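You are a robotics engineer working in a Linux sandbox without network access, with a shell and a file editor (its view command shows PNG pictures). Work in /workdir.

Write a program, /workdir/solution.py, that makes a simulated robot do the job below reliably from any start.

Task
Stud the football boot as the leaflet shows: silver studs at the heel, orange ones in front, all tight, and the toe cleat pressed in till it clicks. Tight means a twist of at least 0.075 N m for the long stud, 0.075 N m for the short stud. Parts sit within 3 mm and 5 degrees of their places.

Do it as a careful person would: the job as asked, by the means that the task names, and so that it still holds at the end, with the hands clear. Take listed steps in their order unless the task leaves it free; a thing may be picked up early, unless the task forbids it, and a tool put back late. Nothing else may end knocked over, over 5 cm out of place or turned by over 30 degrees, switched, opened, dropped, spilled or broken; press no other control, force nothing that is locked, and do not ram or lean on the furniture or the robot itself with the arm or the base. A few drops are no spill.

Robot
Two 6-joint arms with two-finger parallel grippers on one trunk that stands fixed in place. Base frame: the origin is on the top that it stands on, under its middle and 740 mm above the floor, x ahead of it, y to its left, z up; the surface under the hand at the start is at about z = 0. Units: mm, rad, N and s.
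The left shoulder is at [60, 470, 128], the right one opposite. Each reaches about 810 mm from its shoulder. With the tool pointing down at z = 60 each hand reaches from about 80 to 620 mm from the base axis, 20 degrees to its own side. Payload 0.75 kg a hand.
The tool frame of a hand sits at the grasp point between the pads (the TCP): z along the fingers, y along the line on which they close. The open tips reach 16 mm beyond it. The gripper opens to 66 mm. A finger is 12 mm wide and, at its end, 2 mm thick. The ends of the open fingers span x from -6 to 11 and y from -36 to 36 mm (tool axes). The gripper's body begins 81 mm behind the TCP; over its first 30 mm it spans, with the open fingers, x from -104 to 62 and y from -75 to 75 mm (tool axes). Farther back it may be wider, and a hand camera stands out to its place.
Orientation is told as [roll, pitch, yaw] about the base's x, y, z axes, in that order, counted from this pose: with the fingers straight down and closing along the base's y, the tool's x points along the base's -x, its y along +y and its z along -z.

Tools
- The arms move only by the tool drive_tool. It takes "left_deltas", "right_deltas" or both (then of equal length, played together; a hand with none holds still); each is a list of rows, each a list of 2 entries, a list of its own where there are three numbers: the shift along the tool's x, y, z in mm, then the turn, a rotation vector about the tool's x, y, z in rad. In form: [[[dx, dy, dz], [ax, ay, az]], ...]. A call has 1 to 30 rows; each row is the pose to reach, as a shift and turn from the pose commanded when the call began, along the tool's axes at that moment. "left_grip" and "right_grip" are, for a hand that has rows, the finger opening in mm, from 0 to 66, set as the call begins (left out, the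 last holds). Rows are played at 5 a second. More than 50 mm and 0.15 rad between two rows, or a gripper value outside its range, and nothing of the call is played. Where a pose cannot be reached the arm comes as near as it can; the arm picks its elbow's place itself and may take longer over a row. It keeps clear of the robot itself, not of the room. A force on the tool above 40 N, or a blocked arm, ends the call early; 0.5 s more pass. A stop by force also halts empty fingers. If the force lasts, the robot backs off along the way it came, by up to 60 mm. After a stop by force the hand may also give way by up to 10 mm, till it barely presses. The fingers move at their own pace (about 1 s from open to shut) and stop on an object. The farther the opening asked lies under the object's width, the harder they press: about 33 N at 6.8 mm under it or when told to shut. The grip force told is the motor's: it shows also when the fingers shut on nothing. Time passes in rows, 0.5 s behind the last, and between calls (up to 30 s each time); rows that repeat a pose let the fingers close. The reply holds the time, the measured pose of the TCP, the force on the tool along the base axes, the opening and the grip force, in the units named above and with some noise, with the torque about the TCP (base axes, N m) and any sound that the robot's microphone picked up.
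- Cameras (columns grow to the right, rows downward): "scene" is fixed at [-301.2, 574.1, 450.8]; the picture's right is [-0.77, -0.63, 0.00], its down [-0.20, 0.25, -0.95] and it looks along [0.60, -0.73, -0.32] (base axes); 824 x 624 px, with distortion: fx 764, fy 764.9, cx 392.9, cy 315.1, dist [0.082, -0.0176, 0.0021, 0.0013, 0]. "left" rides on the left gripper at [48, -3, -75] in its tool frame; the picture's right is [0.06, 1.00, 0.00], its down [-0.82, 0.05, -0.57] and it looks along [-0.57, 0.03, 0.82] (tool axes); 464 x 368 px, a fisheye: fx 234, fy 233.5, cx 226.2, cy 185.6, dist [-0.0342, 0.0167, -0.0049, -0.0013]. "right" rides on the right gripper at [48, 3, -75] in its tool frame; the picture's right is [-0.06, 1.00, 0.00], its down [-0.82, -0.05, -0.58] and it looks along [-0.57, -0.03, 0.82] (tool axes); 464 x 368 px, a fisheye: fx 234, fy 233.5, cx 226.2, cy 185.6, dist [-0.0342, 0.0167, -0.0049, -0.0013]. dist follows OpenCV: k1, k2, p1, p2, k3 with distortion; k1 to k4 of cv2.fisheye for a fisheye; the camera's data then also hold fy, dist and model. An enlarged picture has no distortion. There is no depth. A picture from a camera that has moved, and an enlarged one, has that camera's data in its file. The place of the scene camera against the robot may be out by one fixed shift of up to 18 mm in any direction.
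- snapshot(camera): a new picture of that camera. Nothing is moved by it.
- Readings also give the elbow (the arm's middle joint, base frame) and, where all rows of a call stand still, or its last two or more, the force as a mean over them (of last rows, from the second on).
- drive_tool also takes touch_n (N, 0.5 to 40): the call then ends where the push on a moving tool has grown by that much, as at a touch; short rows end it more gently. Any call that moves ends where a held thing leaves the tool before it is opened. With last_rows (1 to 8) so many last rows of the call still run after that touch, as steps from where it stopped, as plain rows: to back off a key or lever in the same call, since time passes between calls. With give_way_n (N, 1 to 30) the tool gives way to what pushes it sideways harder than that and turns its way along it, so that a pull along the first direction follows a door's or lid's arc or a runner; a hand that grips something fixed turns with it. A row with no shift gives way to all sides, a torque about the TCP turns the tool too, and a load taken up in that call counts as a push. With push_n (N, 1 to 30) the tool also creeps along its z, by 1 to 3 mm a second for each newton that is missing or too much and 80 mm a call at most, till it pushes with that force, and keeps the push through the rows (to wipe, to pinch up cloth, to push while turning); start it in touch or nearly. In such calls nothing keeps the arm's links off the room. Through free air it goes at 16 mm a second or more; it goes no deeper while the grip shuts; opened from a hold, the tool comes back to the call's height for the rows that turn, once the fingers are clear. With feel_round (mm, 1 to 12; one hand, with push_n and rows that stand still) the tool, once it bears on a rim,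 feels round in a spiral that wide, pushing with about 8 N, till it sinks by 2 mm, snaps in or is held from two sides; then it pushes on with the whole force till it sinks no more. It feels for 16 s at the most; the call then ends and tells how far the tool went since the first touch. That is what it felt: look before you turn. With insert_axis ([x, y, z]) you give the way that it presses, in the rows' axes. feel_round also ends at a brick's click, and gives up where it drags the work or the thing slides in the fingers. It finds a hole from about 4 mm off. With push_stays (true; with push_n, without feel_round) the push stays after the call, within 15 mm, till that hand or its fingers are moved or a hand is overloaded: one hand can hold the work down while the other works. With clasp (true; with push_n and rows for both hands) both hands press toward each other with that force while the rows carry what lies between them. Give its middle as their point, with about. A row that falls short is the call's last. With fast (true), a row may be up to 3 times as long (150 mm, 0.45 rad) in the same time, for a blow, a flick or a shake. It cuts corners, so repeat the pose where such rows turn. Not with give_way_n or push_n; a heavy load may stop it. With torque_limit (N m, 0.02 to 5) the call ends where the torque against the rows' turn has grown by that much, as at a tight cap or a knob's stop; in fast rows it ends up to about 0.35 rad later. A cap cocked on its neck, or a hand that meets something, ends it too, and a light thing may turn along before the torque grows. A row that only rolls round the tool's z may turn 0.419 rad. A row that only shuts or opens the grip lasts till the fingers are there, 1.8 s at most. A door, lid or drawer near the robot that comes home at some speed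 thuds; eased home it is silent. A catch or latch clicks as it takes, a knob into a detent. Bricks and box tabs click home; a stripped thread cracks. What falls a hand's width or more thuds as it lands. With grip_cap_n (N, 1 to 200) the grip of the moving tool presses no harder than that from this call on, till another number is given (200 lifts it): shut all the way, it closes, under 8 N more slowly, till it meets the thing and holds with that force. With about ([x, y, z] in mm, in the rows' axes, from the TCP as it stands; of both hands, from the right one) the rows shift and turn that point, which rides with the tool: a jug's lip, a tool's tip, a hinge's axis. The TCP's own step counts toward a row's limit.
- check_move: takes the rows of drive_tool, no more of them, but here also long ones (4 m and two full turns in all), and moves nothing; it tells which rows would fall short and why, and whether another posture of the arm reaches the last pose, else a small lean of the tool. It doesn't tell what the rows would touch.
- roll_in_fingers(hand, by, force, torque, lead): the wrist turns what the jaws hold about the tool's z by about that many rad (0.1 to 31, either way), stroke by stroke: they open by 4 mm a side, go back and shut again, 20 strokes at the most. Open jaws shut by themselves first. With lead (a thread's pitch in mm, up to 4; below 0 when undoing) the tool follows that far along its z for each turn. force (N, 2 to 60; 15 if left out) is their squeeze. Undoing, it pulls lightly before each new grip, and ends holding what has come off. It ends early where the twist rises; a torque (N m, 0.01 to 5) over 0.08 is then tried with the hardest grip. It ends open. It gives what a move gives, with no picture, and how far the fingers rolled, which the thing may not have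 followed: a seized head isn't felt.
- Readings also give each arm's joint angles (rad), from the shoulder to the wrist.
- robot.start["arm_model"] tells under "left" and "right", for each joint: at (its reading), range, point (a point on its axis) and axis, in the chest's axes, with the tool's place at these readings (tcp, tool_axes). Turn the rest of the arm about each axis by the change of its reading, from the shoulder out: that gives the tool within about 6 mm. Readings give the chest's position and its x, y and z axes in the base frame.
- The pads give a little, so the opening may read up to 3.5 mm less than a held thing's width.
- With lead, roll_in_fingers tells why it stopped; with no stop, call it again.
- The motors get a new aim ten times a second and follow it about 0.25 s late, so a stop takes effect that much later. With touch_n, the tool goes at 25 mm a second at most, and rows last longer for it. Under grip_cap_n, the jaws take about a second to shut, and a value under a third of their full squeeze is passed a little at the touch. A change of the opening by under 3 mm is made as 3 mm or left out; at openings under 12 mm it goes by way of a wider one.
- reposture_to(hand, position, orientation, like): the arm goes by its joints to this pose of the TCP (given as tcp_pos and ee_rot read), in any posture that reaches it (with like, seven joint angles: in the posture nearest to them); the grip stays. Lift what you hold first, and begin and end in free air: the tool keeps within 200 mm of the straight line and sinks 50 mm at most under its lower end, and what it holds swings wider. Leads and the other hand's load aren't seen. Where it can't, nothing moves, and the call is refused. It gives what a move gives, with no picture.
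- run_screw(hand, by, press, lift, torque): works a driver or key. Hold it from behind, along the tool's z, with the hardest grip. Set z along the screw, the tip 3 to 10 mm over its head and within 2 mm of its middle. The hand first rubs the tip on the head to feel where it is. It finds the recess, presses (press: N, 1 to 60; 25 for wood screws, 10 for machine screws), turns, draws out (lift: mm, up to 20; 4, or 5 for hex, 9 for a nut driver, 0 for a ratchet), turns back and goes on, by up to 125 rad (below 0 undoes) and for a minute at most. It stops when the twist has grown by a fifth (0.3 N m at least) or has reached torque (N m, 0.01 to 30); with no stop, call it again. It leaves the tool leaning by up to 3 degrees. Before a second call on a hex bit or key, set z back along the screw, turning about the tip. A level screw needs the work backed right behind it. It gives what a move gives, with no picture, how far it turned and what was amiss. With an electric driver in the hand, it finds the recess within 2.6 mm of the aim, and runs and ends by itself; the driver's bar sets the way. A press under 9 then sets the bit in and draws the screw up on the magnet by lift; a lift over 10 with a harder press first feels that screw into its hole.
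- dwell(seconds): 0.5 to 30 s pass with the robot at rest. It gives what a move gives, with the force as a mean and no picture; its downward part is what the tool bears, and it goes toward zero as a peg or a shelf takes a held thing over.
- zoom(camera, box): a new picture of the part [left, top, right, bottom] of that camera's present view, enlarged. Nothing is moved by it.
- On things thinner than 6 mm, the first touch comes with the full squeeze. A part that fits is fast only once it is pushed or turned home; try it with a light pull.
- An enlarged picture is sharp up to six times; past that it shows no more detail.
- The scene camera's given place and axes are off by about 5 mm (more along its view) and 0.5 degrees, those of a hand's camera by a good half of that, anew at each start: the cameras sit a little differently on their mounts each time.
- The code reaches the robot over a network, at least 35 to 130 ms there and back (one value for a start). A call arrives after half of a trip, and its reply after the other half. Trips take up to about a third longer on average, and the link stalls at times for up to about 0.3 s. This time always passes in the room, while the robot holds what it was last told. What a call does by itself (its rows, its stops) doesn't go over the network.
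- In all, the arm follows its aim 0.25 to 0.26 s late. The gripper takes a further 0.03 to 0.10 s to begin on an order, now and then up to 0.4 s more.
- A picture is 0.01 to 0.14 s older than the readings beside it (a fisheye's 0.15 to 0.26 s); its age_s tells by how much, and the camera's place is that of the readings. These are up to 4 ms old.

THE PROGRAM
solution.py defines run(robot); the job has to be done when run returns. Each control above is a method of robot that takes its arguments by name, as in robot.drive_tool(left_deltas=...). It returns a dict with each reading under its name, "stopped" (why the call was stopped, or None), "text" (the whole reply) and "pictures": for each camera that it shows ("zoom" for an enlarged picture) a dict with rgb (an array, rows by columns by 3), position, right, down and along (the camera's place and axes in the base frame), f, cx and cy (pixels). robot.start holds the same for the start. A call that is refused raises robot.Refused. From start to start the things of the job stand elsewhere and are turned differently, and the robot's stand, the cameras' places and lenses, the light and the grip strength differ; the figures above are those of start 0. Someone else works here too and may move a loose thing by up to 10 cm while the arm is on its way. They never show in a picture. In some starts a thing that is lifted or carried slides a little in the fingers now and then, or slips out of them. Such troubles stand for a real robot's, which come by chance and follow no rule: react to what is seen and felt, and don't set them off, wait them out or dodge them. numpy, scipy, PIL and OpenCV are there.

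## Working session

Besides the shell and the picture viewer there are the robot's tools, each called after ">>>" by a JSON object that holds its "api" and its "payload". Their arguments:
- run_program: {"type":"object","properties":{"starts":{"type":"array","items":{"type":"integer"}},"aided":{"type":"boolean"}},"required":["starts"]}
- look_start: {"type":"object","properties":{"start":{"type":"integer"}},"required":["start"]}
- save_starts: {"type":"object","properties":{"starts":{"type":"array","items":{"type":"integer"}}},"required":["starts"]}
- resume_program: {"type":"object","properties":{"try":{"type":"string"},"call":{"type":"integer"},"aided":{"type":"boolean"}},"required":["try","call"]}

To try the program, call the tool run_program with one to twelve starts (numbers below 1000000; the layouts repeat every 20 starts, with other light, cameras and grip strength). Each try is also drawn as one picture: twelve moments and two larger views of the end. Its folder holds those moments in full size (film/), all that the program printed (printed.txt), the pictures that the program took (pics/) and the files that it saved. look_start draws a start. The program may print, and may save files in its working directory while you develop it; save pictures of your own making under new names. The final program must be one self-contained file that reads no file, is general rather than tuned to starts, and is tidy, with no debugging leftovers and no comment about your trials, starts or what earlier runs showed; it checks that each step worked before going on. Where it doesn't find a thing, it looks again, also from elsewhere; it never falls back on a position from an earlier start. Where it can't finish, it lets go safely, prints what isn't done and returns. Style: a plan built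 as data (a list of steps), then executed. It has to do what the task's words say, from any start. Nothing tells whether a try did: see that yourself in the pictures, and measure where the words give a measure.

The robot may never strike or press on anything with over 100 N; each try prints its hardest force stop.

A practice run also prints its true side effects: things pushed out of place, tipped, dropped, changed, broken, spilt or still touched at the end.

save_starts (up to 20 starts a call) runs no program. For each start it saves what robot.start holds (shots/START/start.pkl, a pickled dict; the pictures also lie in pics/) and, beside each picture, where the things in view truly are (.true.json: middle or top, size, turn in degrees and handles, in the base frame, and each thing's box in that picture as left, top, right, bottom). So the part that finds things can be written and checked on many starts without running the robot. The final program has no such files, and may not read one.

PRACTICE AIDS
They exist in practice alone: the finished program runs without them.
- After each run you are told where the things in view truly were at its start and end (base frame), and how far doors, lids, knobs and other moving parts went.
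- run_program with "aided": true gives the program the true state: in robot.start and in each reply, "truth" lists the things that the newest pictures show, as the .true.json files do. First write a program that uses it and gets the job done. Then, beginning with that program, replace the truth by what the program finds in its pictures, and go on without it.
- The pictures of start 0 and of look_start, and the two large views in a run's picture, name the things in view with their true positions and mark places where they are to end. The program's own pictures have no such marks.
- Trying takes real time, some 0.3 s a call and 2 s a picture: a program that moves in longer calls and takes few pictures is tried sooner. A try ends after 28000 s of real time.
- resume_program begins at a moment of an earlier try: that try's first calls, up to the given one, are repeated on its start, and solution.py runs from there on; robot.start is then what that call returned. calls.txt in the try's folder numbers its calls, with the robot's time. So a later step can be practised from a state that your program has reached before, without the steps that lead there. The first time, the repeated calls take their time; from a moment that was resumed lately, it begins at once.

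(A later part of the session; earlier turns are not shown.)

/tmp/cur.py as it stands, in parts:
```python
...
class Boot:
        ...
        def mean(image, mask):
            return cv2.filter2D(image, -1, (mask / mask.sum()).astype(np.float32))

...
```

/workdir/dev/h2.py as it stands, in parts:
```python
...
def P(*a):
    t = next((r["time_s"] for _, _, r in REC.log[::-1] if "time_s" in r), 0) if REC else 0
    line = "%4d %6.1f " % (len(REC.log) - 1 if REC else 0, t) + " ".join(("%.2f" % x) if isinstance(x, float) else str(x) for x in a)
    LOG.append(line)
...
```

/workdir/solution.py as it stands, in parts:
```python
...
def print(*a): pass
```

```bash
cd /workdir && cat src/4_job.py
```

```text
# ----------------------------------------------------------------- the job

CLEAR = 215.0  # height of the fingertips while travelling
LEANS = np.radians([0, 8, -8, 15, -15, 22, 28, -22, 33, -28, 38])
VIEWS = [(0, 0, 0.0), (0, 80, 0.5), (0, -80, -0.5), (-90, 0, 0.0), (80, 0, 0.0), (-60, 0, -1.0), (-60, 0, 1.0)]
BACKDROPS = [(200, 230, 0.0), (270, 330, 1.4), (170, 330, 0.7), (330, 250, 2.2)]
PITCH = 0.8  # of the studs' thread
FLAT = np.pi / 3  # from one flat of a stud to the next
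ROLL_END = 2.93  # how far the wrist rolls either way
TORQUE = 0.13  # N m; a stud counts as tight once this has stopped the wrist twice in a row
BEAR = 1.2  # share of the shoulder's play by which the hand bears down on a stud
PUSH = 26  # N on the cleat
TIPPING = 1.5e-4  # rad by which that push tips the hand, for each mm of reach


def grasp(yaw, lean):
    """The tool's pose in a part's frame, with the pads on its flats."""
    beyond = (3 - 5 * abs(np.sin(lean))) / np.cos(lean)
    return turn(0, 0, yaw) @ shift(0, 0, 4.5) @ DOWN @ turn(0, lean, 0) @ shift(-PAD_MIDDLE, 0, beyond - TIP[2])


class Job:
    def __init__(self, robot):
        self.world = World(robot)
        self.boot, self.kit = self.world.things
        self.troubles = Setback, robot.Refused, np.linalg.LinAlgError
        self.setbacks = []

    # Getting about

    @staticmethod
    def raised(hand, pose):
        return hand.drawn_in(up(max(CLEAR - apply(pose, TIP)[2], 0), pose))

    def rise(self, hand):
        for _ in range(2):
            if apply(hand.pose, TIP)[2] < CLEAR - 10:
                path = hand.line(hand.drawn_in(up(22, hand.pose)), 8.0)
                hand.follow(path + hand.line(self.raised(hand, hand.pose), 40.0, path[-1]))
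            hand.renew_aim()

    def swing(self, hand, pose, **options):
        """Go over everything to the clear height above a pose."""
        self.rise(hand)
        end = hand.posture(self.raised(hand, pose), 0.03)
        if end is None:
            raise Setback("a place is out of reach")
        path = []
        for q in np.linspace(hand.q, end, int(np.abs(end - hand.q).max() / 0.11) + 2)[1:]:
            lifted = hand.joints_for(self.raised(hand, hand.arm.forward(q + hand.offset)), q)
            path.append(q if lifted is None else lifted)
        hand.follow(path, **options)

    def park(self, hand):
        place = shift(330, 450 * np.sign(hand.shoulder[1]), 270) @ DOWN
        if np.linalg.norm(hand.miss(place)) > 60:
            self.swing(hand, place)

    def travel(self, hand, pose, **options):
        self.park(self.world.left if hand is self.world.right else self.world.right)
        self.swing(hand, pose, **options)

    def nearest(self, place):
        return min(self.world.hands, key=lambda hand: np.linalg.norm(hand.shoulder - place))

    # Looking

    def overlook(self, hand, thing, dx, dy, swerve):
        target = thing.focus(hand.side) + [dx, dy, 0]
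        toward = target - hand.shoulder
        height = max(target[2] + 120, 260)
        self.travel(hand, shift(*target[:2], height) @ turn(0, 0, np.arctan2(toward[1], toward[0]) + swerve)
                    @ shift(-0.3 * (height - target[2])) @ DOWN, grip=None if self.world.held(hand) else 66)

    def look(self, hand, thing):
        """Bring a thing's place up to date; the step is planned anew if it has moved."""
        world, before, picture = self.world, thing.pose, hand.picture()
        if not world.track(hand, thing, picture, 0.55):
            world.loosen(thing, 6, 0.04)
            if not (world.track(hand, thing, picture, 0.7) or world.find(hand, thing, picture)):
                thing.state = UNKNOWN
                raise Setback(f"the {thing.name} is not where it was")
        if np.linalg.norm(thing.pose[:3, 3] - before[:3, 3]) > 25:
            raise Setback(f"the {thing.name} has moved")

    def examine(self, hand, part, spread):
        """Measure a part in an enlarged picture; False if it isn't seen there."""
        picture = hand.picture(apply(inverse(hand.pose) @ part.pose, [0, 0, 8]))
        for widening, least in ((1, 0.6), (6, 0.7)):
            local, share = self.world.measure(hand, part, picture, spread * widening)
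            if share >= least:
                part.local = local if part.holder is hand else upright(local)
                return True
        return False

    def check_hold(self, hand, part):
        """Make sure that the part is between the fingers, and measure how it sits there."""
        axes = block_diag(part.local[:3, :3], part.local[:3, :3])
        if hand.gap < part.width - 4.5:
            raise part.lose("is not between the fingers")
        if not self.examine(hand, part, axes.T @ spread_of(1.5, 0.4, 1.5, 0.01, 0.06, 0.01) @ axes):
            raise Setback(f"the {part.name} is not seen well between the fingers")

    def off_seat(self, part, seat):
        """How far a part is beside its seat, and how far above it."""
        place = (inverse(seat.pose) @ part.pose)[:3, 3]
        return np.linalg.norm(place[:2]), place[2]

    # Choosing hands and holds

    def setbacks_at(self, pose):
        """How often the present step has gone wrong with a hand placed and turned about like that."""
        return sum(np.linalg.norm((old - pose)[:2, 3]) < 70 and np.trace(old[:3, :3].T @ pose[:3, :3]) > 2.85
                   for poses in self.setbacks for old in poses)

    def strain(self, hand, pose, part, thing):
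        """How awkward it is to work at a pose: infinite where it can't be done."""
        spare = REACH - hand.stretch(up(12 if part.holder is hand else 25, pose))
        setbacks = self.setbacks_at(pose)
        q = hand.posture(pose, 0.08 if part.holder is hand else 0.12) if spare > 0 and setbacks < 3 else None
        clearance = -1 if q is None else self.world.clearance(pose, part)
        if clearance < (3 if part.holder is hand else 5) or hand.posture(self.raised(hand, pose), 0.06) is None:
            return np.inf
        looking_away = pose[:2, 0] @ unit(thing.focus(hand.side)[:2] - pose[:2, 3])
        return (max(25 - clearance, 0) ** 2 / 300 + max(25 - spare, 0) ** 2 / 2000 + 0.03 * abs(q[5])
                + 0.1 * (1 + looking_away) + 0.2 * setbacks)

    def best_turn(self, hand, part, place, hold):
        """The least awkward of the turns in which a part, held like that, fits a place."""
        turns = [turn(0, 0, angle) for angle in part.shape.turns]
        costs = [self.strain(hand, place.pose @ each @ up(place.rest, hold), part, place.thing) for each in turns]
        return min(costs), turns[int(np.argmin(costs))]

    def route(self, part, seat):
        """The hand, hold and grip width with which a part is best carried to a seat, or None."""
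        least, best = np.inf, None
        for lean in LEANS:
            leaning = 1.5 * max(lean, -1.6 * lean)
            for hand in self.world.hands if leaning < least else ():
                for width, yaws in part.shape.grips.items():
                    holds = [grasp(yaw, lean) for yaw in yaws]
                    costs = [self.strain(hand, part.pose @ hold, part, part.holder) for hold in holds]
                    cost, hold = leaning + min(costs) + width / 100, holds[int(np.argmin(costs))]
                    if cost < least:
                        cost += self.best_turn(hand, part, seat, hold)[0]
                    if cost < least:
                        least, best = cost, (hand, hold, width)
        return best

    def vacant(self, seats):
        return [seat for seat in seats if all(seat is not part.seat for part in self.world.parts)]

    def stopovers(self, part):
        """Places where a part can wait for the other hand, nearest first. A stud sinks right into a wrong socket."""
        if part.shape is CLEAT:
            places = [Place(self.boot, shift(x, 0, SOLE) @ turn(0, 0, yaw), part.shape.depth)
                      for x in (-45, -20) for yaw in (0, np.pi / 2)]
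        else:
            places = [seat if seat in part.seats else Place(self.boot, seat.local)
                      for seat in self.vacant(self.world.sockets)]
        places = [place for place in places if part.holder in self.world.hands or self.off_seat(part, place)[0] > 30]
        return sorted(places, key=lambda place: np.linalg.norm((place.pose - part.pose)[:3, 3]))

    # Carrying

    def take(self, part, places):
        """Grip a part in a way that lets the hand carry it to the first of the places that it can."""
        way = next(filter(None, (self.route(part, place) for place in places)), None)
        if way is None:
            raise Setback(f"no way is found to carry the {part.name}")
        (hand, hold, width), thing = way, part.holder
        self.travel(hand, part.pose @ hold, grip=width + 14)
        self.look(hand, thing)
        for height in (90, 24):
            if apply(hand.pose, TIP)[2] > part.pose[2, 3] + height + 15:
                hand.move(hand.drawn_in(up(height, part.pose @ hold)), 30.0)
                self.look(hand, thing)
        if not self.examine(hand, part, spread_of(3, 3, 1.5, 0.01, 0.01, 0.05)):
            raise part.lose("is not where it was")
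        hand.settle(part.pose @ hold, 1.2)
        if self.examine(hand, part, spread_of(1.5, 1.5, 1, 0.005, 0.005, 0.03)):
            hand.settle(part.pose @ hold, 0.9)
        hand.grip(max(width - 11, 0), 4)
        if abs(hand.gap - width + 1) > 2.5:
            raise Setback(f"the {part.name} is not gripped by its flats")
        part.holder, part.local, part.width = hand, inverse(hold), width

    def lodge(self, part, places):
        """Lower the held part into the first of the places in reach. Gives that place and the part's pose there."""
        hand = part.holder
        choices = ((place, *self.best_turn(hand, part, place, inverse(part.local))) for place in places)
        place, _, turned = next((choice for choice in choices if choice[1] < np.inf), [None] * 3)
        if place is None:
            raise Setback(f"no place for the {part.name} is in reach")

        def over(height):
            return place.pose @ turned @ up(height, inverse(part.local))
        self.travel(hand, over(0))
        self.look(hand, place.thing)
        hand.move(hand.drawn_in(over(26)))
        self.check_hold(hand, part)
        self.look(hand, place.thing)
        if not self.sink(part, place, over):
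            raise Setback(f"the {part.name} has not gone into its place")
        return place, place.local @ turned @ shift(0, 0, place.rest)

    def sink(self, part, place, over):
        """Line the held part up and lower it. True once it is in, or if its place won't give it back."""
        hand, depth = part.holder, max(place.rest, part.shape.depth - 3)

        def try_height(height):
            with suppress(Stopped):
                hand.trim(over(height), free=False)
            self.look(hand, place.thing)
            self.check_hold(hand, part)
            return self.off_seat(part, place)
        for _ in range(3):
            with suppress(Stopped):
                hand.settle(over(part.shape.depth + 3), 0.6)
            self.look(hand, place.thing)
            beside, above = self.off_seat(part, place)
            if beside < 0.8 or above < depth + 0.7:
                break
        for beyond in (0.7, 1.5, 2.5, 3.5):
            if beside > 1.8 or above > depth + 12:
                return False
            beside, above = try_height(depth - beyond)
            if beside < 1.8 and above < depth + 0.7:
                return True
        return beside < 1.8 and all(try_height(depth + lift)[1] < depth + 2.2 for lift in (4, 6, 8, 10))

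    def release(self, part, thing, local):
        hand = part.holder
        hand.grip(part.width + 12)
        part.holder, part.local = thing, local
        self.rise(hand)

    def push(self, hand):
        """Press the held part into the boot, feel round for the catch if it doesn't click, and ease off.

        The soft arm tips the hand about the shoulder's axis as it presses, so the rows turn it the other way.
        """
        axes = hand.pose[:3, :3].T
        reach = np.linalg.norm((apply(hand.pose, TIP) - hand.shoulder)[:2])
        righting = axes @ hand.arm.chain(hand.q)[2][1] * TIPPING * reach

        def bear(force, shares, **options):
            hand.send([[STILL[0], (share * righting).tolist()] for share in shares], push_n=force,
                      insert_axis=(-axes @ self.boot.pose[:3, 2]).tolist(), about=TIP.tolist(), **options)
        bear(PUSH, np.minimum(np.arange(1, 15) / 5, 1))
        if not self.world.latched():
            bear(2, [0] * 6)
            bear(PUSH, [0] * 14, feel_round=3)
        bear(2, [0 if hand.reply["stopped"] else -0.3] * 6)
        self.world.loosen(self.boot, 2, 0.01)

    # Working from above

    def overhead(self, hand, part, lean, roll):
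        """The tool around a part on the boot, leaning toward the shoulder, on the flats nearest to a wrist roll."""
        centre = apply(part.pose, [0, 0, 5])
        sideways = np.cross([0, 0, 1], unit((hand.shoulder - centre) * [1, 1, 0]))
        leaning = shift(*centre) @ turn(*lean * sideways) @ shift(*-centre)
        pose = leaning @ part.pose @ shift(0, 0, 2) @ DOWN @ shift(*-TIP)
        q = hand.posture(pose, -0.2)
        if q is None or hand.stretch(up(12, pose)) > REACH + 3:
            return None
        return pose @ turn(0, 0, np.round((roll - q[5]) / FLAT) * FLAT)

    def stand_over(self, part, roll, **options):
        """Bring the nearer hand over a part and measure it. Gives the hand and a function for its working pose."""
        hand = self.nearest(part.pose[:3, 3])
        leans = [lean for lean in np.radians(np.arange(0, 30)) if self.overhead(hand, part, lean, 0) is not None]
        if not leans:
            raise Setback(f"the {part.name} is out of reach")
        lean = leans[min(2 * (len(self.setbacks) % 4), len(leans) - 1)]

        def goal():
            poses = (self.overhead(hand, part, each, hand.q[5]) for each in lean + np.radians(np.arange(6)))
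            return next((pose for pose in poses if pose is not None), hand.pose)
        self.travel(hand, self.overhead(hand, part, lean, roll + FLAT * (len(self.setbacks) % 3)), **options)
        self.look(hand, part.holder)
        height = next((height for height in (22, 50, 80) if self.world.clearance(up(height, goal()), part) > 5), 120)
        hand.move(hand.drawn_in(up(height, goal())))
        self.look(hand, part.holder)
        if not self.examine(hand, part, spread_of(2, 2, 1.5, 0.02, 0.02, 0.15)):
            raise part.lose("does not stand in its place")
        return hand, goal

    def stroke(self, hand, stud, to, rate, grip):
        """Grip a stud, turn it, let go and roll back. Gives the angle, and whether the torque stopped it."""
        start = hand.q[5]
        hand.grip(grip)
        hand.bear_down(BEAR)
        stopped = hand.roll(to, rate, 0, PITCH * (to - start) / (2 * np.pi), torque_limit=TORQUE)
        if not stopped:
            hand.bear_down(0)
        angle, gripped = hand.q[5] - start, 13.5 < hand.gap < 17.5
        stud.local = stud.local @ shift(0, 0, -PITCH * angle / (2 * np.pi)) @ turn(0, 0, -angle)
        back = FLAT * min(5 if not stopped else 1, int((hand.q[5] + ROLL_END) / FLAT))
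        hand.roll(hand.q[5] - back, grip=26)
        if not gripped or (stopped and "torque" not in stopped):
            raise Setback(stopped or f"the {stud.name} is not gripped by its flats")
        if not self.examine(hand, stud, spread_of(1.5, 1.5, 0.7, 0.01, 0.01, 0.1)):
            raise Setback(f"the {stud.name} does not stand in its seat")
        return angle, bool(stopped)

    # The steps

    def calibrate(self, hand):
        side = np.sign(hand.shoulder[1])
        for view in [None] + [shift(x, side * y, 260) @ turn(0, 0, -side * yaw) @ DOWN for x, y, yaw in BACKDROPS]:
            if view is not None:
                self.travel(hand, view, grip=66)
            if hand.calibrate():
                hand.state = CALIBRATED
                return
        raise Setback(f"the {hand.name}'s fingertips are not seen well")

    def locate(self, thing):
        hand = self.world.hands[(bool(self.world.held(self.world.right)) + len(self.setbacks)) % 2]
        for view in VIEWS:
            self.overlook(hand, thing, *view)
            if self.world.find(hand, thing, hand.picture()):
                return
        raise Setback(f"the {thing.name} is not found")

    def align(self, hand):
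        """Learn the arm's offsets from where all of the boot is in view."""
        self.overlook(hand, self.boot, *VIEWS[len(self.setbacks) % len(VIEWS)])
        self.look(hand, self.boot)
        hand.state = KNOWN

    def seek(self, part):
        """Look for a part wherever it could stand."""
        for roll in (0.0, -2.0):
            for place in filter(None, [part.seat, part.hole, part.stopover]):
                part.holder, part.local = place.thing, up(place.rest, place.local)
                with suppress(Setback):
                    self.stand_over(part, roll, grip=40)
                    part.state = STANDING if place is part.seat else LOOSE
                    return
                if place.thing.state == UNKNOWN:
                    return
        part.state = LOST

    def insert(self, part):
        if part.seat is None:
            shoulder = self.nearest(part.pose[:3, 3]).shoulder
            part.seat = max(self.vacant(part.seats), key=lambda seat: np.linalg.norm(seat.pose[:3, 3] - shoulder))
        places = [part.seat] + self.stopovers(part)
        if part.holder not in self.world.hands:
            self.take(part, places)
            self.rise(part.holder)
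            self.check_hold(part.holder, part)
        place, local = self.lodge(part, places + [part.hole])
        if place is part.seat:
            part.state = STANDING
        elif place is not part.hole:
            part.stopover = place
        if not (part.shape is CLEAT and place is part.seat):
            self.release(part, place.thing, local)

    def screw(self, stud):
        hand, goal = self.stand_over(stud, ROLL_END - 5 * FLAT, grip=28)
        to_go = self.off_seat(stud, stud.seat)[1] / PITCH * 2 * np.pi
        firm = False
        for _ in range(16):
            hand.settle(goal(), 2.0 if firm else 0.9)
            if firm:
                angle, stopped = self.stroke(hand, stud, min(hand.q[5] + 0.6, ROLL_END), 0.03, 5)
            else:
                angle, stopped = self.stroke(hand, stud, ROLL_END, 0.41 if to_go > 11 else 0.21, 10)
            if firm and stopped:
                break
            to_go, firm = to_go - angle, stopped
        else:
            raise Setback(f"the {stud.name} does not get tight")
        self.world.loosen(self.boot, 1.5, 0.01)
        self.rise(hand)
        stud.local, stud.state = stud.seat.local @ turn(0, 0, heading(stud.local)), FAST

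    def press(self, cleat):
        if cleat.holder not in self.world.hands:
            self.take(cleat, [cleat.seat])
        self.push(cleat.holder)
        self.release(cleat, self.boot, cleat.seat.local)
        if not self.world.latched():
            cleat.state = LOOSE if len(self.setbacks) % 2 else STANDING
            raise Setback(f"the {cleat.name} has not clicked home")
        cleat.state = FAST

    def inspect(self, part):
        home = part.local
        self.stand_over(part, 0.0, grip=40)
        if max(self.off_seat(part, part.seat)) > 2.6:
            part.state = STANDING
            raise Setback(f"the {part.name} is not home")
        part.local, part.state = home, CHECKED

    def recover(self):
        """Note where the step went wrong, let go of whatever isn't being carried, and get clear."""
        self.setbacks.append([hand.pose for hand in self.world.hands])
        for hand in self.world.hands:
            with suppress(*self.troubles):
                if not self.world.held(hand) and hand.gap > 3 and hand.reply[hand.side + "_gripper_force"] > 3:
                    hand.grip(min(hand.gap + 12, 66))
                self.rise(hand)
        for thing in self.world.things:
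            self.world.loosen(thing, 3, 0.02)

    def finish(self):
        """Set down what is still held, and take both hands out of the way."""
        self.setbacks = []
        for hand in self.world.hands:
            if part := self.world.held(hand):
                with suppress(*self.troubles):
                    place, local = self.lodge(part, [part.hole] + self.stopovers(part))
                    self.release(part, place.thing, local)
            with suppress(*self.troubles):
                self.park(hand)
                if self.world.held(hand):
                    with suppress(Stopped):
                        hand.move(up(20 - apply(hand.pose, TIP)[2], hand.pose), touch_n=15)
                    self.release(part, self.kit, inverse(self.kit.pose) @ part.pose)


# ----------------------------------------------------------------- the plan

class Step(NamedTuple):
    """The method of Job named verb is called on the subject while that is in the state due_when."""

    verb: str
    subject: object
    due_when: str


def make_plan(world):
    *studs, cleat = world.parts
    plan = [Step("calibrate", hand, UNKNOWN) for hand in world.hands]
    plan += [Step("locate", thing, UNKNOWN) for thing in world.things]
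    plan += [Step("align", hand, CALIBRATED) for hand in reversed(world.hands)]
    plan += [Step("seek", part, UNKNOWN) for part in world.parts]
    for stud in studs:
        plan += [Step("insert", stud, LOOSE), Step("screw", stud, STANDING)]
    plan += [Step("insert", cleat, LOOSE), Step("press", cleat, STANDING)]
    return plan + [Step("inspect", part, FAST) for part in world.parts]


def run(robot):
    """Carry out the first step of the plan that is due, until none is."""
    job = Job(robot)
    plan = make_plan(job.world)
    attempts, setbacks = dict.fromkeys(plan, 0), {step: [] for step in plan}
    while step := next((step for step in plan if step.subject.state == step.due_when), None):
        attempts[step] += 1
        if attempts[step] > 24 or len(setbacks[step]) > 9:
            break
        job.setbacks = setbacks[step]
        try:
            getattr(job, step.verb)(step.subject)
        except job.troubles as reason:
            print(f"{step.verb} {step.subject.name}: {reason}")
            job.recover()
    job.finish()
    for part in job.world.parts:
        if part.state != CHECKED:
            print(f"Not done: one {part.name} is {part.state}.")
```

```bash
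cd /workdir && cat src/*.py > solution.py && cp solution.py final_038.py && python -c "
import ast,sys
s=open('solution.py').read()
ast.parse(s)
print(len(s.splitlines()), max(map(len,s.splitlines())))
" && grep -n "inj\|open(\|pickle\|truth" solution.py; python -m pyflakes solution.py 2>&1 | head
```

```text
1453 120
python3.13: No module named pyflakes
```

>>> {"api": "run_program", "payload": {"starts": [8001,8103,8204,8306,8409,8512,8613,8715,8817,8918,9019,9110]}}

```text
start 8001: the program ran to its end; ended at 1285 s after 756 calls; force stops 0; side effects: none; picture: runs/038_start8001/film.png
truly, at the start (base frame, mm): mounted football boot middle [305.0, -25.0, 85.0], turned -90.0 degrees; long stud middle [355.0, 190.0, 25.0], turned -90.0 degrees; long stud middle [295.0, 190.0, 25.0], turned -90.0 degrees; short stud middle [370.0, -230.0, 23.0], turned -90.0 degrees; short stud middle [315.0, -230.0, 23.0], turned -90.0 degrees; short stud middle [370.0, -285.0, 23.0], turned -90.0 degrees; short stud middle [315.0, -285.0, 23.0], turned -90.0 degrees; toe cleat middle [260.0, -257.0, 24.0], turned -90.0 degrees; stud kit board middle [325.0, -25.0, 10.0], turned -90.0 degrees; stud leaflet middle [620.0, -25.0, 133.0], turned -90.0 degrees
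truly, at the end (base frame, mm): mounted football boot middle [306.0, -25.0, 85.0], turned -90.0 degrees; long stud middle [285.0, 71.0, 168.0], turned -165.0 degrees; long stud middle [327.0, 72.0, 168.0], turned 104.0 degrees; short stud middle [272.0, -96.0, 166.0], turned 30.0 degrees; short stud middle [334.0, -96.0, 166.0], turned 121.0 degrees; short stud middle [275.0, -47.0, 166.0], turned -120.0 degrees; short stud middle [337.0, -47.0, 166.0], turned -30.0 degrees; toe cleat middle [300.0, -136.0, 164.0], turned -90.0 degrees

start 8103: the program ran to its end; ended at 1194 s after 725 calls; force stops 0; side effects: none; picture: runs/038_start8103/film.png
truly, at the start (base frame, mm): mounted football boot middle [212.0, -1.0, 85.0], turned -112.0 degrees; long stud middle [255.0, 190.0, 25.0], turned -90.0 degrees; long stud middle [195.0, 190.0, 25.0], turned -90.0 degrees; short stud middle [270.0, -230.0, 23.0], turned -90.0 degrees; short stud middle [215.0, -230.0, 23.0], turned -90.0 degrees; short stud middle [270.0, -285.0, 23.0], turned -90.0 degrees; short stud middle [215.0, -285.0, 23.0], turned -90.0 degrees; toe cleat middle [160.0, -257.0, 24.0], turned -90.0 degrees; stud kit board middle [225.0, -25.0, 10.0], turned -90.0 degrees; stud leaflet middle [520.0, -25.0, 133.0], turned -90.0 degrees
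truly, at the end (base frame, mm): mounted football boot middle [212.0, -1.0, 85.0], turned -112.0 degrees; long stud middle [228.0, 97.0, 168.0], turned 38.0 degrees; long stud middle [267.0, 81.0, 168.0], turned 81.0 degrees; short stud middle [212.0, -77.0, 166.0], turned 158.0 degrees; short stud middle [154.0, -55.0, 166.0], turned -37.0 degrees; short stud middle [233.0, -33.0, 166.0], turned -97.0 degrees; short stud middle [175.0, -10.0, 166.0], turned -126.0 degrees; toe cleat middle [165.0, -102.0, 164.0], turned -112.0 degrees

start 8204: the program ran to its end; ended at 1244 s after 740 calls; force stops 0; side effects: none; picture: runs/038_start8204/film.png
truly, at the start (base frame, mm): mounted football boot middle [223.0, 3.0, 85.0], turned -77.0 degrees; long stud middle [255.0, 190.0, 25.0], turned -90.0 degrees; long stud middle [195.0, 190.0, 25.0], turned -90.0 degrees; short stud middle [270.0, -230.0, 23.0], turned -90.0 degrees; short stud middle [215.0, -230.0, 23.0], turned -90.0 degrees; short stud middle [270.0, -285.0, 23.0], turned -90.0 degrees; short stud middle [215.0, -285.0, 23.0], turned -90.0 degrees; toe cleat middle [160.0, -257.0, 24.0], turned -90.0 degrees; stud kit board middle [225.0, -25.0, 10.0], turned -90.0 degrees; stud leaflet middle [520.0, -25.0, 133.0], turned -90.0 degrees
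truly, at the end (base frame, mm): mounted football boot middle [224.0, 4.0, 85.0], turned -77.0 degrees; long stud middle [182.0, 93.0, 168.0], turned 73.0 degrees; long stud middle [223.0, 103.0, 168.0], turned 133.0 degrees; short stud middle [206.0, -73.0, 166.0], turned 163.0 degrees; short stud middle [266.0, -60.0, 166.0], turned 13.0 degrees; short stud middle [198.0, -24.0, 166.0], turned -168.0 degrees; short stud middle [259.0, -11.0, 166.0], turned -18.0 degrees; toe cleat middle [242.0, -106.0, 164.0], turned -77.0 degrees

start 8306: the program ran to its end; ended at 1241 s after 742 calls; force stops 0; side effects: none; picture: runs/038_start8306/film.png
truly, at the start (base frame, mm): mounted football boot middle [258.0, -71.0, 85.0], turned 14.0 degrees; long stud middle [305.0, 190.0, 25.0], turned -90.0 degrees; long stud middle [245.0, 190.0, 25.0], turned -90.0 degrees; short stud middle [320.0, -230.0, 23.0], turned -90.0 degrees; short stud middle [265.0, -230.0, 23.0], turned -90.0 degrees; short stud middle [320.0, -285.0, 23.0], turned -90.0 degrees; short stud middle [265.0, -285.0, 23.0], turned -90.0 degrees; toe cleat middle [210.0, -258.0, 24.0], turned -90.0 degrees; stud kit board middle [275.0, -25.0, 10.0], turned -90.0 degrees; stud leaflet middle [570.0, -25.0, 133.0], turned -90.0 degrees
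truly, at the end (base frame, mm): mounted football boot middle [259.0, -70.0, 85.0], turned 13.0 degrees; long stud middle [161.0, -72.0, 168.0], turned 162.0 degrees; long stud middle [170.0, -113.0, 168.0], turned -17.0 degrees; short stud middle [288.0, -95.0, 166.0], turned -167.0 degrees; short stud middle [337.0, -87.0, 166.0], turned 44.0 degrees; short stud middle [273.0, -35.0, 166.0], turned -1.0 degrees; short stud middle [322.0, -27.0, 166.0], turned 43.0 degrees; toe cleat middle [369.0, -51.0, 164.0], turned 13.0 degrees

start 8409: the program ran to its end; ended at 1317 s after 777 calls; force stops 0; side effects: none; picture: runs/038_start8409/film.png
truly, at the start (base frame, mm): mounted football boot middle [258.0, -26.0, 85.0], turned -7.0 degrees; long stud middle [305.0, 290.0, 25.0], turned -90.0 degrees; long stud middle [245.0, 290.0, 25.0], turned -90.0 degrees; short stud middle [320.0, -130.0, 23.0], turned -90.0 degrees; short stud middle [265.0, -130.0, 23.0], turned -90.0 degrees; short stud middle [320.0, -185.0, 23.0], turned -90.0 degrees; short stud middle [265.0, -185.0, 23.0], turned -90.0 degrees; toe cleat middle [210.0, -157.0, 24.0], turned -90.0 degrees; stud kit board middle [275.0, 75.0, 10.0], turned -90.0 degrees; stud leaflet middle [570.0, 75.0, 133.0], turned -90.0 degrees
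truly, at the end (base frame, mm): mounted football boot middle [256.0, -30.0, 85.0], turned -7.0 degrees; long stud middle [162.0, 2.0, 168.0], turned -8.0 degrees; long stud middle [157.0, -40.0, 167.0], turned -68.0 degrees; short stud middle [273.0, -65.0, 165.0], turned 127.0 degrees; short stud middle [322.0, -75.0, 166.0], turned 127.0 degrees; short stud middle [281.0, -4.0, 167.0], turned 6.0 degrees; short stud middle [330.0, -13.0, 167.0], turned 113.0 degrees; toe cleat middle [365.0, -52.0, 165.0], turned -7.0 degrees
insert orange stud: the orange stud has not gone into its place

start 8512: the program ran to its end; ended at 1261 s after 739 calls; force stops 0; side effects: none; picture: runs/038_start8512/film.png
truly, at the start (base frame, mm): mounted football boot middle [302.0, 94.0, 85.0], turned -141.0 degrees; long stud middle [355.0, 290.0, 25.0], turned -90.0 degrees; long stud middle [295.0, 290.0, 25.0], turned -90.0 degrees; short stud middle [370.0, -130.0, 23.0], turned -90.0 degrees; short stud middle [315.0, -130.0, 23.0], turned -90.0 degrees; short stud middle [370.0, -185.0, 23.0], turned -90.0 degrees; short stud middle [315.0, -185.0, 23.0], turned -90.0 degrees; toe cleat middle [260.0, -157.0, 24.0], turned -90.0 degrees; stud kit board middle [325.0, 75.0, 10.0], turned -90.0 degrees; stud leaflet middle [620.0, 75.0, 133.0], turned -90.0 degrees
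truly, at the end (base frame, mm): mounted football boot middle [303.0, 93.0, 85.0], turned -140.0 degrees; long stud middle [364.0, 170.0, 168.0], turned 70.0 degrees; long stud middle [391.0, 138.0, 168.0], turned 114.0 degrees; short stud middle [266.0, 26.0, 166.0], turned 144.0 degrees; short stud middle [226.0, 74.0, 166.0], turned 159.0 degrees; short stud middle [306.0, 55.0, 166.0], turned -140.0 degrees; short stud middle [266.0, 103.0, 166.0], turned 174.0 degrees; toe cleat middle [213.0, 27.0, 164.0], turned 40.0 degrees

start 8613: the program ran to its end; ended at 1373 s after 800 calls; force stops 0; side effects: none; picture: runs/038_start8613/film.png
truly, at the start (base frame, mm): mounted football boot middle [277.0, 84.0, 85.0], turned 9.0 degrees; long stud middle [305.0, 190.0, 25.0], turned -90.0 degrees; long stud middle [245.0, 190.0, 25.0], turned -90.0 degrees; short stud middle [320.0, -230.0, 23.0], turned -90.0 degrees; short stud middle [265.0, -230.0, 23.0], turned -90.0 degrees; short stud middle [320.0, -285.0, 23.0], turned -90.0 degrees; short stud middle [265.0, -285.0, 23.0], turned -90.0 degrees; toe cleat middle [210.0, -257.0, 24.0], turned -90.0 degrees; stud kit board middle [275.0, -25.0, 10.0], turned -90.0 degrees; stud leaflet middle [570.0, -26.0, 133.0], turned -88.0 degrees
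truly, at the end (base frame, mm): mounted football boot middle [278.0, 82.0, 85.0], turned 9.0 degrees; long stud middle [180.0, 88.0, 168.0], turned 173.0 degrees; long stud middle [186.0, 46.0, 168.0], turned -157.0 degrees; short stud middle [305.0, 55.0, 166.0], turned -52.0 degrees; short stud middle [354.0, 60.0, 166.0], turned -65.0 degrees; short stud middle [295.0, 116.0, 166.0], turned -52.0 degrees; short stud middle [344.0, 121.0, 166.0], turned 158.0 degrees; toe cleat middle [389.0, 94.0, 164.0], turned 9.0 degrees

start 8715: the program ran to its end; ended at 1279 s after 726 calls; force stops 0; side effects: none; picture: runs/038_start8715/film.png
truly, at the start (base frame, mm): mounted football boot middle [222.0, 35.0, 85.0], turned -13.0 degrees; long stud middle [255.0, 190.0, 25.0], turned -90.0 degrees; long stud middle [195.0, 190.0, 25.0], turned -90.0 degrees; short stud middle [270.0, -230.0, 23.0], turned -90.0 degrees; short stud middle [215.0, -230.0, 23.0], turned -90.0 degrees; short stud middle [270.0, -285.0, 23.0], turned -90.0 degrees; short stud middle [215.0, -285.0, 23.0], turned -90.0 degrees; toe cleat middle [160.0, -257.0, 24.0], turned -90.0 degrees; stud leaflet middle [522.0, 50.0, 133.0], turned -90.0 degrees; stud kit board middle [225.0, -25.0, 10.0], turned -90.0 degrees
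truly, at the end (base frame, mm): mounted football boot middle [223.0, 35.0, 85.0], turned -13.0 degrees; long stud middle [134.0, 77.0, 168.0], turned -13.0 degrees; long stud middle [124.0, 36.0, 168.0], turned -118.0 degrees; short stud middle [238.0, 0.0, 166.0], turned 166.0 degrees; short stud middle [285.0, -14.0, 166.0], turned 2.0 degrees; short stud middle [251.0, 60.0, 166.0], turned -119.0 degrees; short stud middle [299.0, 47.0, 166.0], turned 2.0 degrees; toe cleat middle [330.0, 5.0, 164.0], turned 168.0 degrees

start 8817: the program ran to its end; ended at 1303 s after 758 calls; force stops 0; side effects: none; picture: runs/038_start8817/film.png
truly, at the start (base frame, mm): mounted football boot middle [249.0, -11.0, 83.0], turned -171.0 degrees; long stud middle [305.0, 190.0, 25.0], turned -90.0 degrees; long stud middle [245.0, 190.0, 25.0], turned -90.0 degrees; short stud middle [320.0, -230.0, 23.0], turned -90.0 degrees; short stud middle [265.0, -230.0, 23.0], turned -90.0 degrees; short stud middle [320.0, -285.0, 23.0], turned -90.0 degrees; short stud middle [265.0, -285.0, 23.0], turned -90.0 degrees; toe cleat middle [210.0, -257.0, 24.0], turned -90.0 degrees; stud kit board middle [275.0, -25.0, 10.0], turned -90.0 degrees; stud leaflet middle [570.0, 49.0, 133.0], turned -88.0 degrees
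truly, at the end (base frame, mm): mounted football boot middle [249.0, -12.0, 83.0], turned -170.0 degrees; long stud middle [340.0, 25.0, 168.0], turned -141.0 degrees; long stud middle [347.0, -16.0, 168.0], turned 39.0 degrees; short stud middle [182.0, -51.0, 164.0], turned 130.0 degrees; short stud middle [232.0, -46.0, 165.0], turned -20.0 degrees; short stud middle [172.0, 10.0, 164.0], turned 129.0 degrees; short stud middle [221.0, 15.0, 165.0], turned 175.0 degrees; toe cleat middle [137.0, -24.0, 162.0], turned 10.0 degrees

start 8918: the program ran to its end; ended at 1287 s after 747 calls; force stops 0; side effects: none; picture: runs/038_start8918/film.png
truly, at the start (base frame, mm): mounted football boot middle [233.0, -57.0, 83.0], turned 162.0 degrees; long stud middle [305.0, 190.0, 25.0], turned -90.0 degrees; long stud middle [245.0, 190.0, 25.0], turned -90.0 degrees; short stud middle [320.0, -230.0, 23.0], turned -90.0 degrees; short stud middle [265.0, -230.0, 23.0], turned -90.0 degrees; short stud middle [320.0, -285.0, 23.0], turned -90.0 degrees; short stud middle [265.0, -285.0, 23.0], turned -90.0 degrees; toe cleat middle [210.0, -257.0, 24.0], turned -90.0 degrees; stud kit board middle [275.0, -25.0, 10.0], turned -90.0 degrees; stud leaflet middle [570.0, -19.0, 133.0], turned -92.0 degrees
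truly, at the end (base frame, mm): mounted football boot middle [228.0, -59.0, 83.0], turned 163.0 degrees; long stud middle [326.0, -66.0, 168.0], turned -137.0 degrees; long stud middle [314.0, -107.0, 168.0], turned 27.0 degrees; short stud middle [198.0, -82.0, 164.0], turned 76.0 degrees; short stud middle [151.0, -65.0, 164.0], turned -77.0 degrees; short stud middle [215.0, -23.0, 165.0], turned 87.0 degrees; short stud middle [169.0, -6.0, 164.0], turned 163.0 degrees; toe cleat middle [122.0, -21.0, 162.0], turned -16.0 degrees

start 9019: the program ran to its end; ended at 1304 s after 741 calls; force stops 0; side effects: none; picture: runs/038_start9019/film.png
truly, at the start (base frame, mm): mounted football boot middle [240.0, 109.0, 85.0], turned -57.0 degrees; long stud middle [298.0, 286.0, 25.0], turned -88.0 degrees; long stud middle [238.0, 285.0, 25.0], turned -88.0 degrees; short stud middle [325.0, -133.0, 23.0], turned -88.0 degrees; short stud middle [270.0, -135.0, 23.0], turned -88.0 degrees; short stud middle [327.0, -188.0, 23.0], turned -88.0 degrees; short stud middle [272.0, -190.0, 23.0], turned -88.0 degrees; toe cleat middle [216.0, -164.0, 24.0], turned -88.0 degrees; stud kit board middle [274.0, 71.0, 10.0], turned -88.0 degrees; stud leaflet middle [571.0, 64.0, 133.0], turned -90.0 degrees
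truly, at the end (base frame, mm): mounted football boot middle [242.0, 108.0, 85.0], turned -57.0 degrees; long stud middle [207.0, 200.0, 168.0], turned -57.0 degrees; long stud middle [171.0, 177.0, 168.0], turned 138.0 degrees; short stud middle [253.0, 30.0, 166.0], turned 153.0 degrees; short stud middle [228.0, 73.0, 166.0], turned -177.0 degrees; short stud middle [304.0, 64.0, 166.0], turned -118.0 degrees; short stud middle [280.0, 107.0, 166.0], turned 122.0 degrees; toe cleat middle [298.0, 12.0, 164.0], turned 123.0 degrees

start 9110: the program ran to its end; ended at 1443 s after 810 calls; force stops 0; side effects: none; picture: runs/038_start9110/film.png
truly, at the start (base frame, mm): mounted football boot middle [268.0, -46.0, 85.0], turned 52.0 degrees; long stud middle [305.0, 190.0, 25.0], turned -90.0 degrees; long stud middle [245.0, 190.0, 25.0], turned -90.0 degrees; short stud middle [320.0, -230.0, 23.0], turned -90.0 degrees; short stud middle [265.0, -230.0, 23.0], turned -90.0 degrees; short stud middle [320.0, -285.0, 23.0], turned -90.0 degrees; short stud middle [265.0, -285.0, 23.0], turned -90.0 degrees; toe cleat middle [210.0, -257.0, 24.0], turned -90.0 degrees; stud kit board middle [275.0, -25.0, 10.0], turned -90.0 degrees; stud leaflet middle [574.0, -38.0, 133.0], turned -90.0 degrees
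truly, at the end (base frame, mm): mounted football boot middle [268.0, -44.0, 85.0], turned 52.0 degrees; long stud middle [193.0, -107.0, 168.0], turned 156.0 degrees; long stud middle [226.0, -133.0, 168.0], turned -9.0 degrees; short stud middle [306.0, -45.0, 166.0], turned -129.0 degrees; short stud middle [257.0, -7.0, 166.0], turned -98.0 degrees; short stud middle [339.0, -8.0, 166.0], turned -129.0 degrees; short stud middle [290.0, 30.0, 166.0], turned 66.0 degrees; toe cleat middle [341.0, 40.0, 164.0], turned -128.0 degrees
screw orange stud: the right hand does not get to its place
```

```bash
cd /workdir && ls runs/038_start8001 && head -c 1200 runs/038_start8001/calls.txt && echo && grep -c . runs/038_start8001/calls.txt; grep -i "click\|snap\b\|torque" runs/038_start8001/calls.txt | cut -c1-220 | head -8; cat runs/038_start*/printed.txt; cat dev/tight.py | head -40
```

```text
calls.txt
film
film.png
pics
printed.txt
solution.py
1 0.1 s snapshot
2 0.3 s zoom
3 0.5 s zoom
4 1.3 s reposture_to
5 4.5 s drive_tool
6 5.4 s reposture_to
7 9.0 s drive_tool
8 9.1 s snapshot
9 9.3 s zoom
10 9.4 s zoom
11 9.6 s snapshot
12 9.8 s zoom
13 9.9 s zoom
14 13.8 s drive_tool
15 13.9 s snapshot
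16 18.4 s drive_tool
17 18.5 s snapshot
18 21.9 s drive_tool
19 25.7 s drive_tool
20 25.9 s snapshot
21 32.5 s drive_tool
22 36.3 s drive_tool
23 36.4 s snapshot
24 41.9 s drive_tool
25 42.0 s snapshot
26 44.5 s drive_tool
27 44.6 s snapshot
28 46.9 s drive_tool
29 47.0 s snapshot
30 47.2 s zoom
31 49.6 s drive_tool
32 51.6 s drive_tool
33 53.2 s drive_tool
34 53.4 s zoom
35 55.3 s drive_tool
36 58.6 s drive_tool
37 58.7 s zoom
38 65.1 s drive_tool
39 65.2 s snapshot
40 67.0 s drive_tool
41 67.1 s zoom
42 67.3 s snapshot
43 69.1 s drive_tool
44 71.1 s drive_tool
45 72.7 s drive_tool
46 74.3 s drive_tool
47 75.9 s drive_tool
48 77.5 s drive_tool
49 77.7 s snapshot
50 79.4 s drive_tool
51 79.5 s snapshot
52 81.7 s drive_tool
53 81.8 s snapshot
54 82.1 s zoom
55 83.8 s drive_tool
56 86.2 s drive_tool
57 92.9 s drive_tool
58 94.3 s drive_tool
59 94.4 s snapshot
60 96.2 s drive_tool
61 96.3 s snapshot
62 96.5 s zoom
63 98.8 s drive_tool
6
756
insert orange stud: the orange stud has not gone into its place
screw orange stud: the right hand does not get to its place
import pickle,glob,sys,re,numpy as np
rows=[]
for d in sorted(sum((glob.glob(f'/workdir/runs/{p}_*') for p in sys.argv[1:]),[])):
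    log,_=pickle.load(open(d+'/log.pkl','rb')); tot=0; stops=[]
    for i,(n,k,r) in enumerate(log):
        if n=='drive_tool' and 'torque_limit' in k:
            s='left' if 'left_deltas' in k else 'right'; prev=log[i-1][2]
            a=abs(r[s+'_joint angles'][6]-prev[s+'_joint angles'][6]); tot+=a
            slow=abs(k[s+'_deltas'][0][1][2])<0.04
            if r['stopped']: stops.append((a,slow,r[s+'_wrist_torque'][2],prev[s+'_wrist_torque'][2],r['stopped']))
            if slow and r['stopped']:
                rows.append((d[-12:],i,tot,len(stops),a,stops[-1][2],stops[-1][4])); tot=0; stops=[]
A=np.array([r[2:6] for r in rows]); print(len(A))
for j,n in enumerate(('total rad','stops','firm angle','Tz after')): print(n,np.percentile(A[:,j],[0,2,10,50,90,98,100]).round(2))
print(rows[0][6])
for r in sorted(rows,key=lambda r:r[2])[:4]+sorted(rows,key=lambda r:-r[4])[:4]: print(r[0],r[1],np.round(r[2:6],2),re.findall(r'[\d.]+ N m',r[6]))
```

View /workdir/runs/038_start8409/film.png

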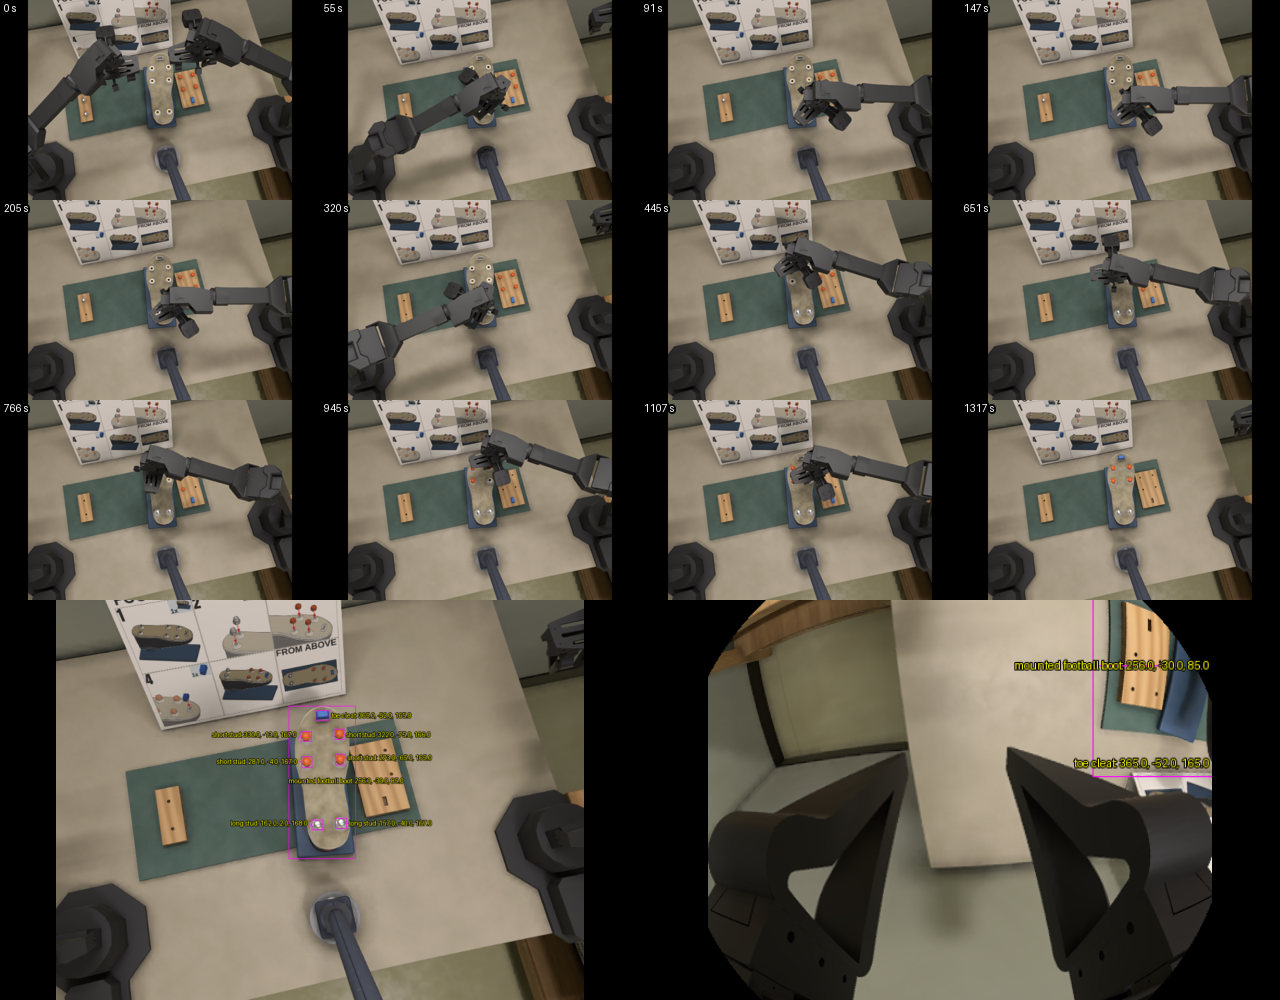

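```bash
cd /workdir && cat > dev/seat.py <<'EOF'
import numpy as np,sys
S=np.array([[-96.7,20.9],[-96.7,-21.1],[21.85,30.55],[21.85,-31.45],[71.3,27.4],[71.3,-34.6],[111.1,-6.6]])
Z=np.array([168,168,166,166,166,166,164.])
for line in sys.stdin:
    v=line.split(); name=v[0]; v=np.array(v[1:],float); b=v[:3]; P=v[3:24].reshape(7,3); cy=v[24]
    a=np.radians(b[2]); R=np.array([[np.cos(a),np.sin(a)],[-np.sin(a),np.cos(a)]])
    L=(P[:,:2]-b[:2])@R.T; L-=(L.mean(0)-S.mean(0))
    idx=[int(np.argmin(np.linalg.norm(S-l,axis=1))) for l in L]
    # rigid fit incl. tilt
    A=np.c_[S[idx],Z[idx]]; Ac=A-A.mean(0); Pc=P-P.mean(0)
    u,_,vt=np.linalg.svd(Pc.T@Ac); Rm=u@np.diag([1,1,np.linalg.det(u@vt)])@vt
    res=Pc-Ac@Rm.T
    print(name,'seats',idx,'max xy %.1f max z %.1f'%(np.linalg.norm(res[:,:2],axis=1).max(),np.abs(res[:,2]).max()),'cleat turn %.0f'%((cy-b[2]+90)%180-90))
EOF
python dev/seat.py <<'EOF'
8001 306 -25 -90 285 71 168 327 72 168 272 -96 166 334 -96 166 275 -47 166 337 -47 166 300 -136 164 -90
8103 212 -1 -112 228 97 168 267 81 168 212 -77 166 154 -55 166 233 -33 166 175 -10 166 165 -102 164 -112
8204 224 4 -77 182 93 168 223 103 168 206 -73 166 266 -60 166 198 -24 166 259 -11 166 242 -106 164 -77
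8306 259 -70 13 161 -72 168 170 -113 168 288 -95 166 337 -87 166 273 -35 166 322 -27 166 369 -51 164 13
8409 256 -30 -7 162 2 168 157 -40 167 273 -65 165 322 -75 166 281 -4 167 330 -13 167 365 -52 165 -7
8512 303 93 -140 364 170 168 391 138 168 266 26 166 226 74 166 306 55 166 266 103 166 213 27 164 40
8613 278 82 9 180 88 168 186 46 168 305 55 166 354 60 166 295 116 166 344 121 166 389 94 164 9
8715 223 35 -13 134 77 168 124 36 168 238 0 166 285 -14 166 251 60 166 299 47 166 330 5 164 168
8817 249 -12 -170 340 25 168 347 -16 168 182 -51 164 232 -46 165 172 10 164 221 15 165 137 -24 162 10
8918 228 -59 163 326 -66 168 314 -107 168 198 -82 164 151 -65 164 215 -23 165 169 -6 164 122 -21 162 -16
9019 242 108 -57 207 200 168 171 177 168 253 30 166 228 73 166 304 64 166 280 107 166 298 12 164 123
9110 268 -44 52 193 -107 168 226 -133 168 306 -45 166 257 -7 166 339 -8 166 290 30 166 341 40 164 -128
EOF
ls dev; ls -d runs/037*; cat dev/inj4.py
```

```text
8001 seats [1, 0, 5, 4, 3, 2, 6] max xy 0.6 max z 0.0 cleat turn 0
8103 seats [1, 0, 4, 5, 2, 3, 6] max xy 0.6 max z 0.0 cleat turn 0
8204 seats [1, 0, 5, 4, 3, 2, 6] max xy 0.5 max z 0.0 cleat turn 0
8306 seats [0, 1, 3, 5, 2, 4, 6] max xy 0.6 max z 0.0 cleat turn 0
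8409 seats [0, 1, 3, 5, 2, 4, 6] max xy 0.4 max z 0.5 cleat turn 0
8512 seats [1, 0, 4, 5, 2, 3, 6] max xy 0.4 max z 0.0 cleat turn 0
8613 seats [0, 1, 3, 5, 2, 4, 6] max xy 0.6 max z 0.0 cleat turn 0
8715 seats [0, 1, 3, 5, 2, 4, 6] max xy 0.6 max z 0.0 cleat turn 1
8817 seats [1, 0, 4, 2, 5, 3, 6] max xy 0.5 max z 0.3 cleat turn 0
8918 seats [1, 0, 2, 4, 3, 5, 6] max xy 0.6 max z 0.4 cleat turn 1
9019 seats [0, 1, 5, 3, 4, 2, 6] max xy 0.8 max z 0.0 cleat turn 0
9110 seats [0, 1, 3, 2, 5, 4, 6] max xy 0.7 max z 0.0 cleat turn 0
a1.py
a10.py
a11.py
a12.py
a13.py
a14.py
a2.py
a3.py
a4.py
a5.py
a6.py
a7.py
a8.py
a9.py
b1.py
b2.py
b3.py
b4.py
base.py
c1.py
c10.py
c11.py
c12.py
c13.py
c14.py
c15.py
c16.py
c17.py
c2.py
c3.py
c4.py
c5.py
c6.py
c7.py
c8.py
c9.py
cal2.py
cal3.py
cam.py
cl.py
core.py
core2.py
d1.py
d2.py
d3.py
d4.py
d5.py
d6.py
det.py
dump.py
e1.py
e2.py
e3.py
e4.py
e5.py
e6.py
e7.py
e8.py
e9.py
ed.py
f1.py
fp.py
h2.py
harness.py
inj1.py
inj2.py
inj3.py
inj4.py
jq.py
kin.py
layouts.json
lg.sh
m1.py
m_cleat.py
mk.sh
mont.py
o1.py
plot.py
psh.py
rail.py
replay.py
rp.py
seat.py
slide.py
t1.py
t2.py
tight.py
trk.py
zm.py
zs.py
runs/037_start1
runs/037_start14
runs/037_start5

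_mp = make_plan
def make_plan(world):
    return [s for s in _mp(world) if s.verb in ("calibrate", "locate", "align", "insert")]
RNG = np.random.default_rng(5)
def lodge(s, part, places):
    hand = part.holder; a, b = hand.pose, s.raised(hand, shift(*places[0].pose[:3, 3] - hand.pose[:3, 3]) @ hand.pose)
    f = np.random.default_rng(int(abs(hand.q[0]) * 1e6)).uniform(0.0, 1.0)
    s.travel(hand, hand.drawn_in(shift(*f * (b - a)[:3, 3]) @ a))
    P("DROP", part.name, apply(hand.pose, TIP)); hand.grip(40, 6)
    part.lose("x"); part.state = LOST; part.seat = None
    raise Setback("dropped")
Job.lodge = lodge
_fin = Job.finish
def finish(s):
    for thing in (s.boot, s.kit):
        for hand in s.world.hands:
            for view in VIEWS[:3]:
                with suppress(Setback):
                    s.overlook(hand, thing, *view); hand.picture(); P("VIEW", hand.side, thing.name)
    _fin(s); P("TRUTH", s.world.left.call("snapshot", camera="scene").get("truth"))
Job.finish = finish
def print(*a): pass
```

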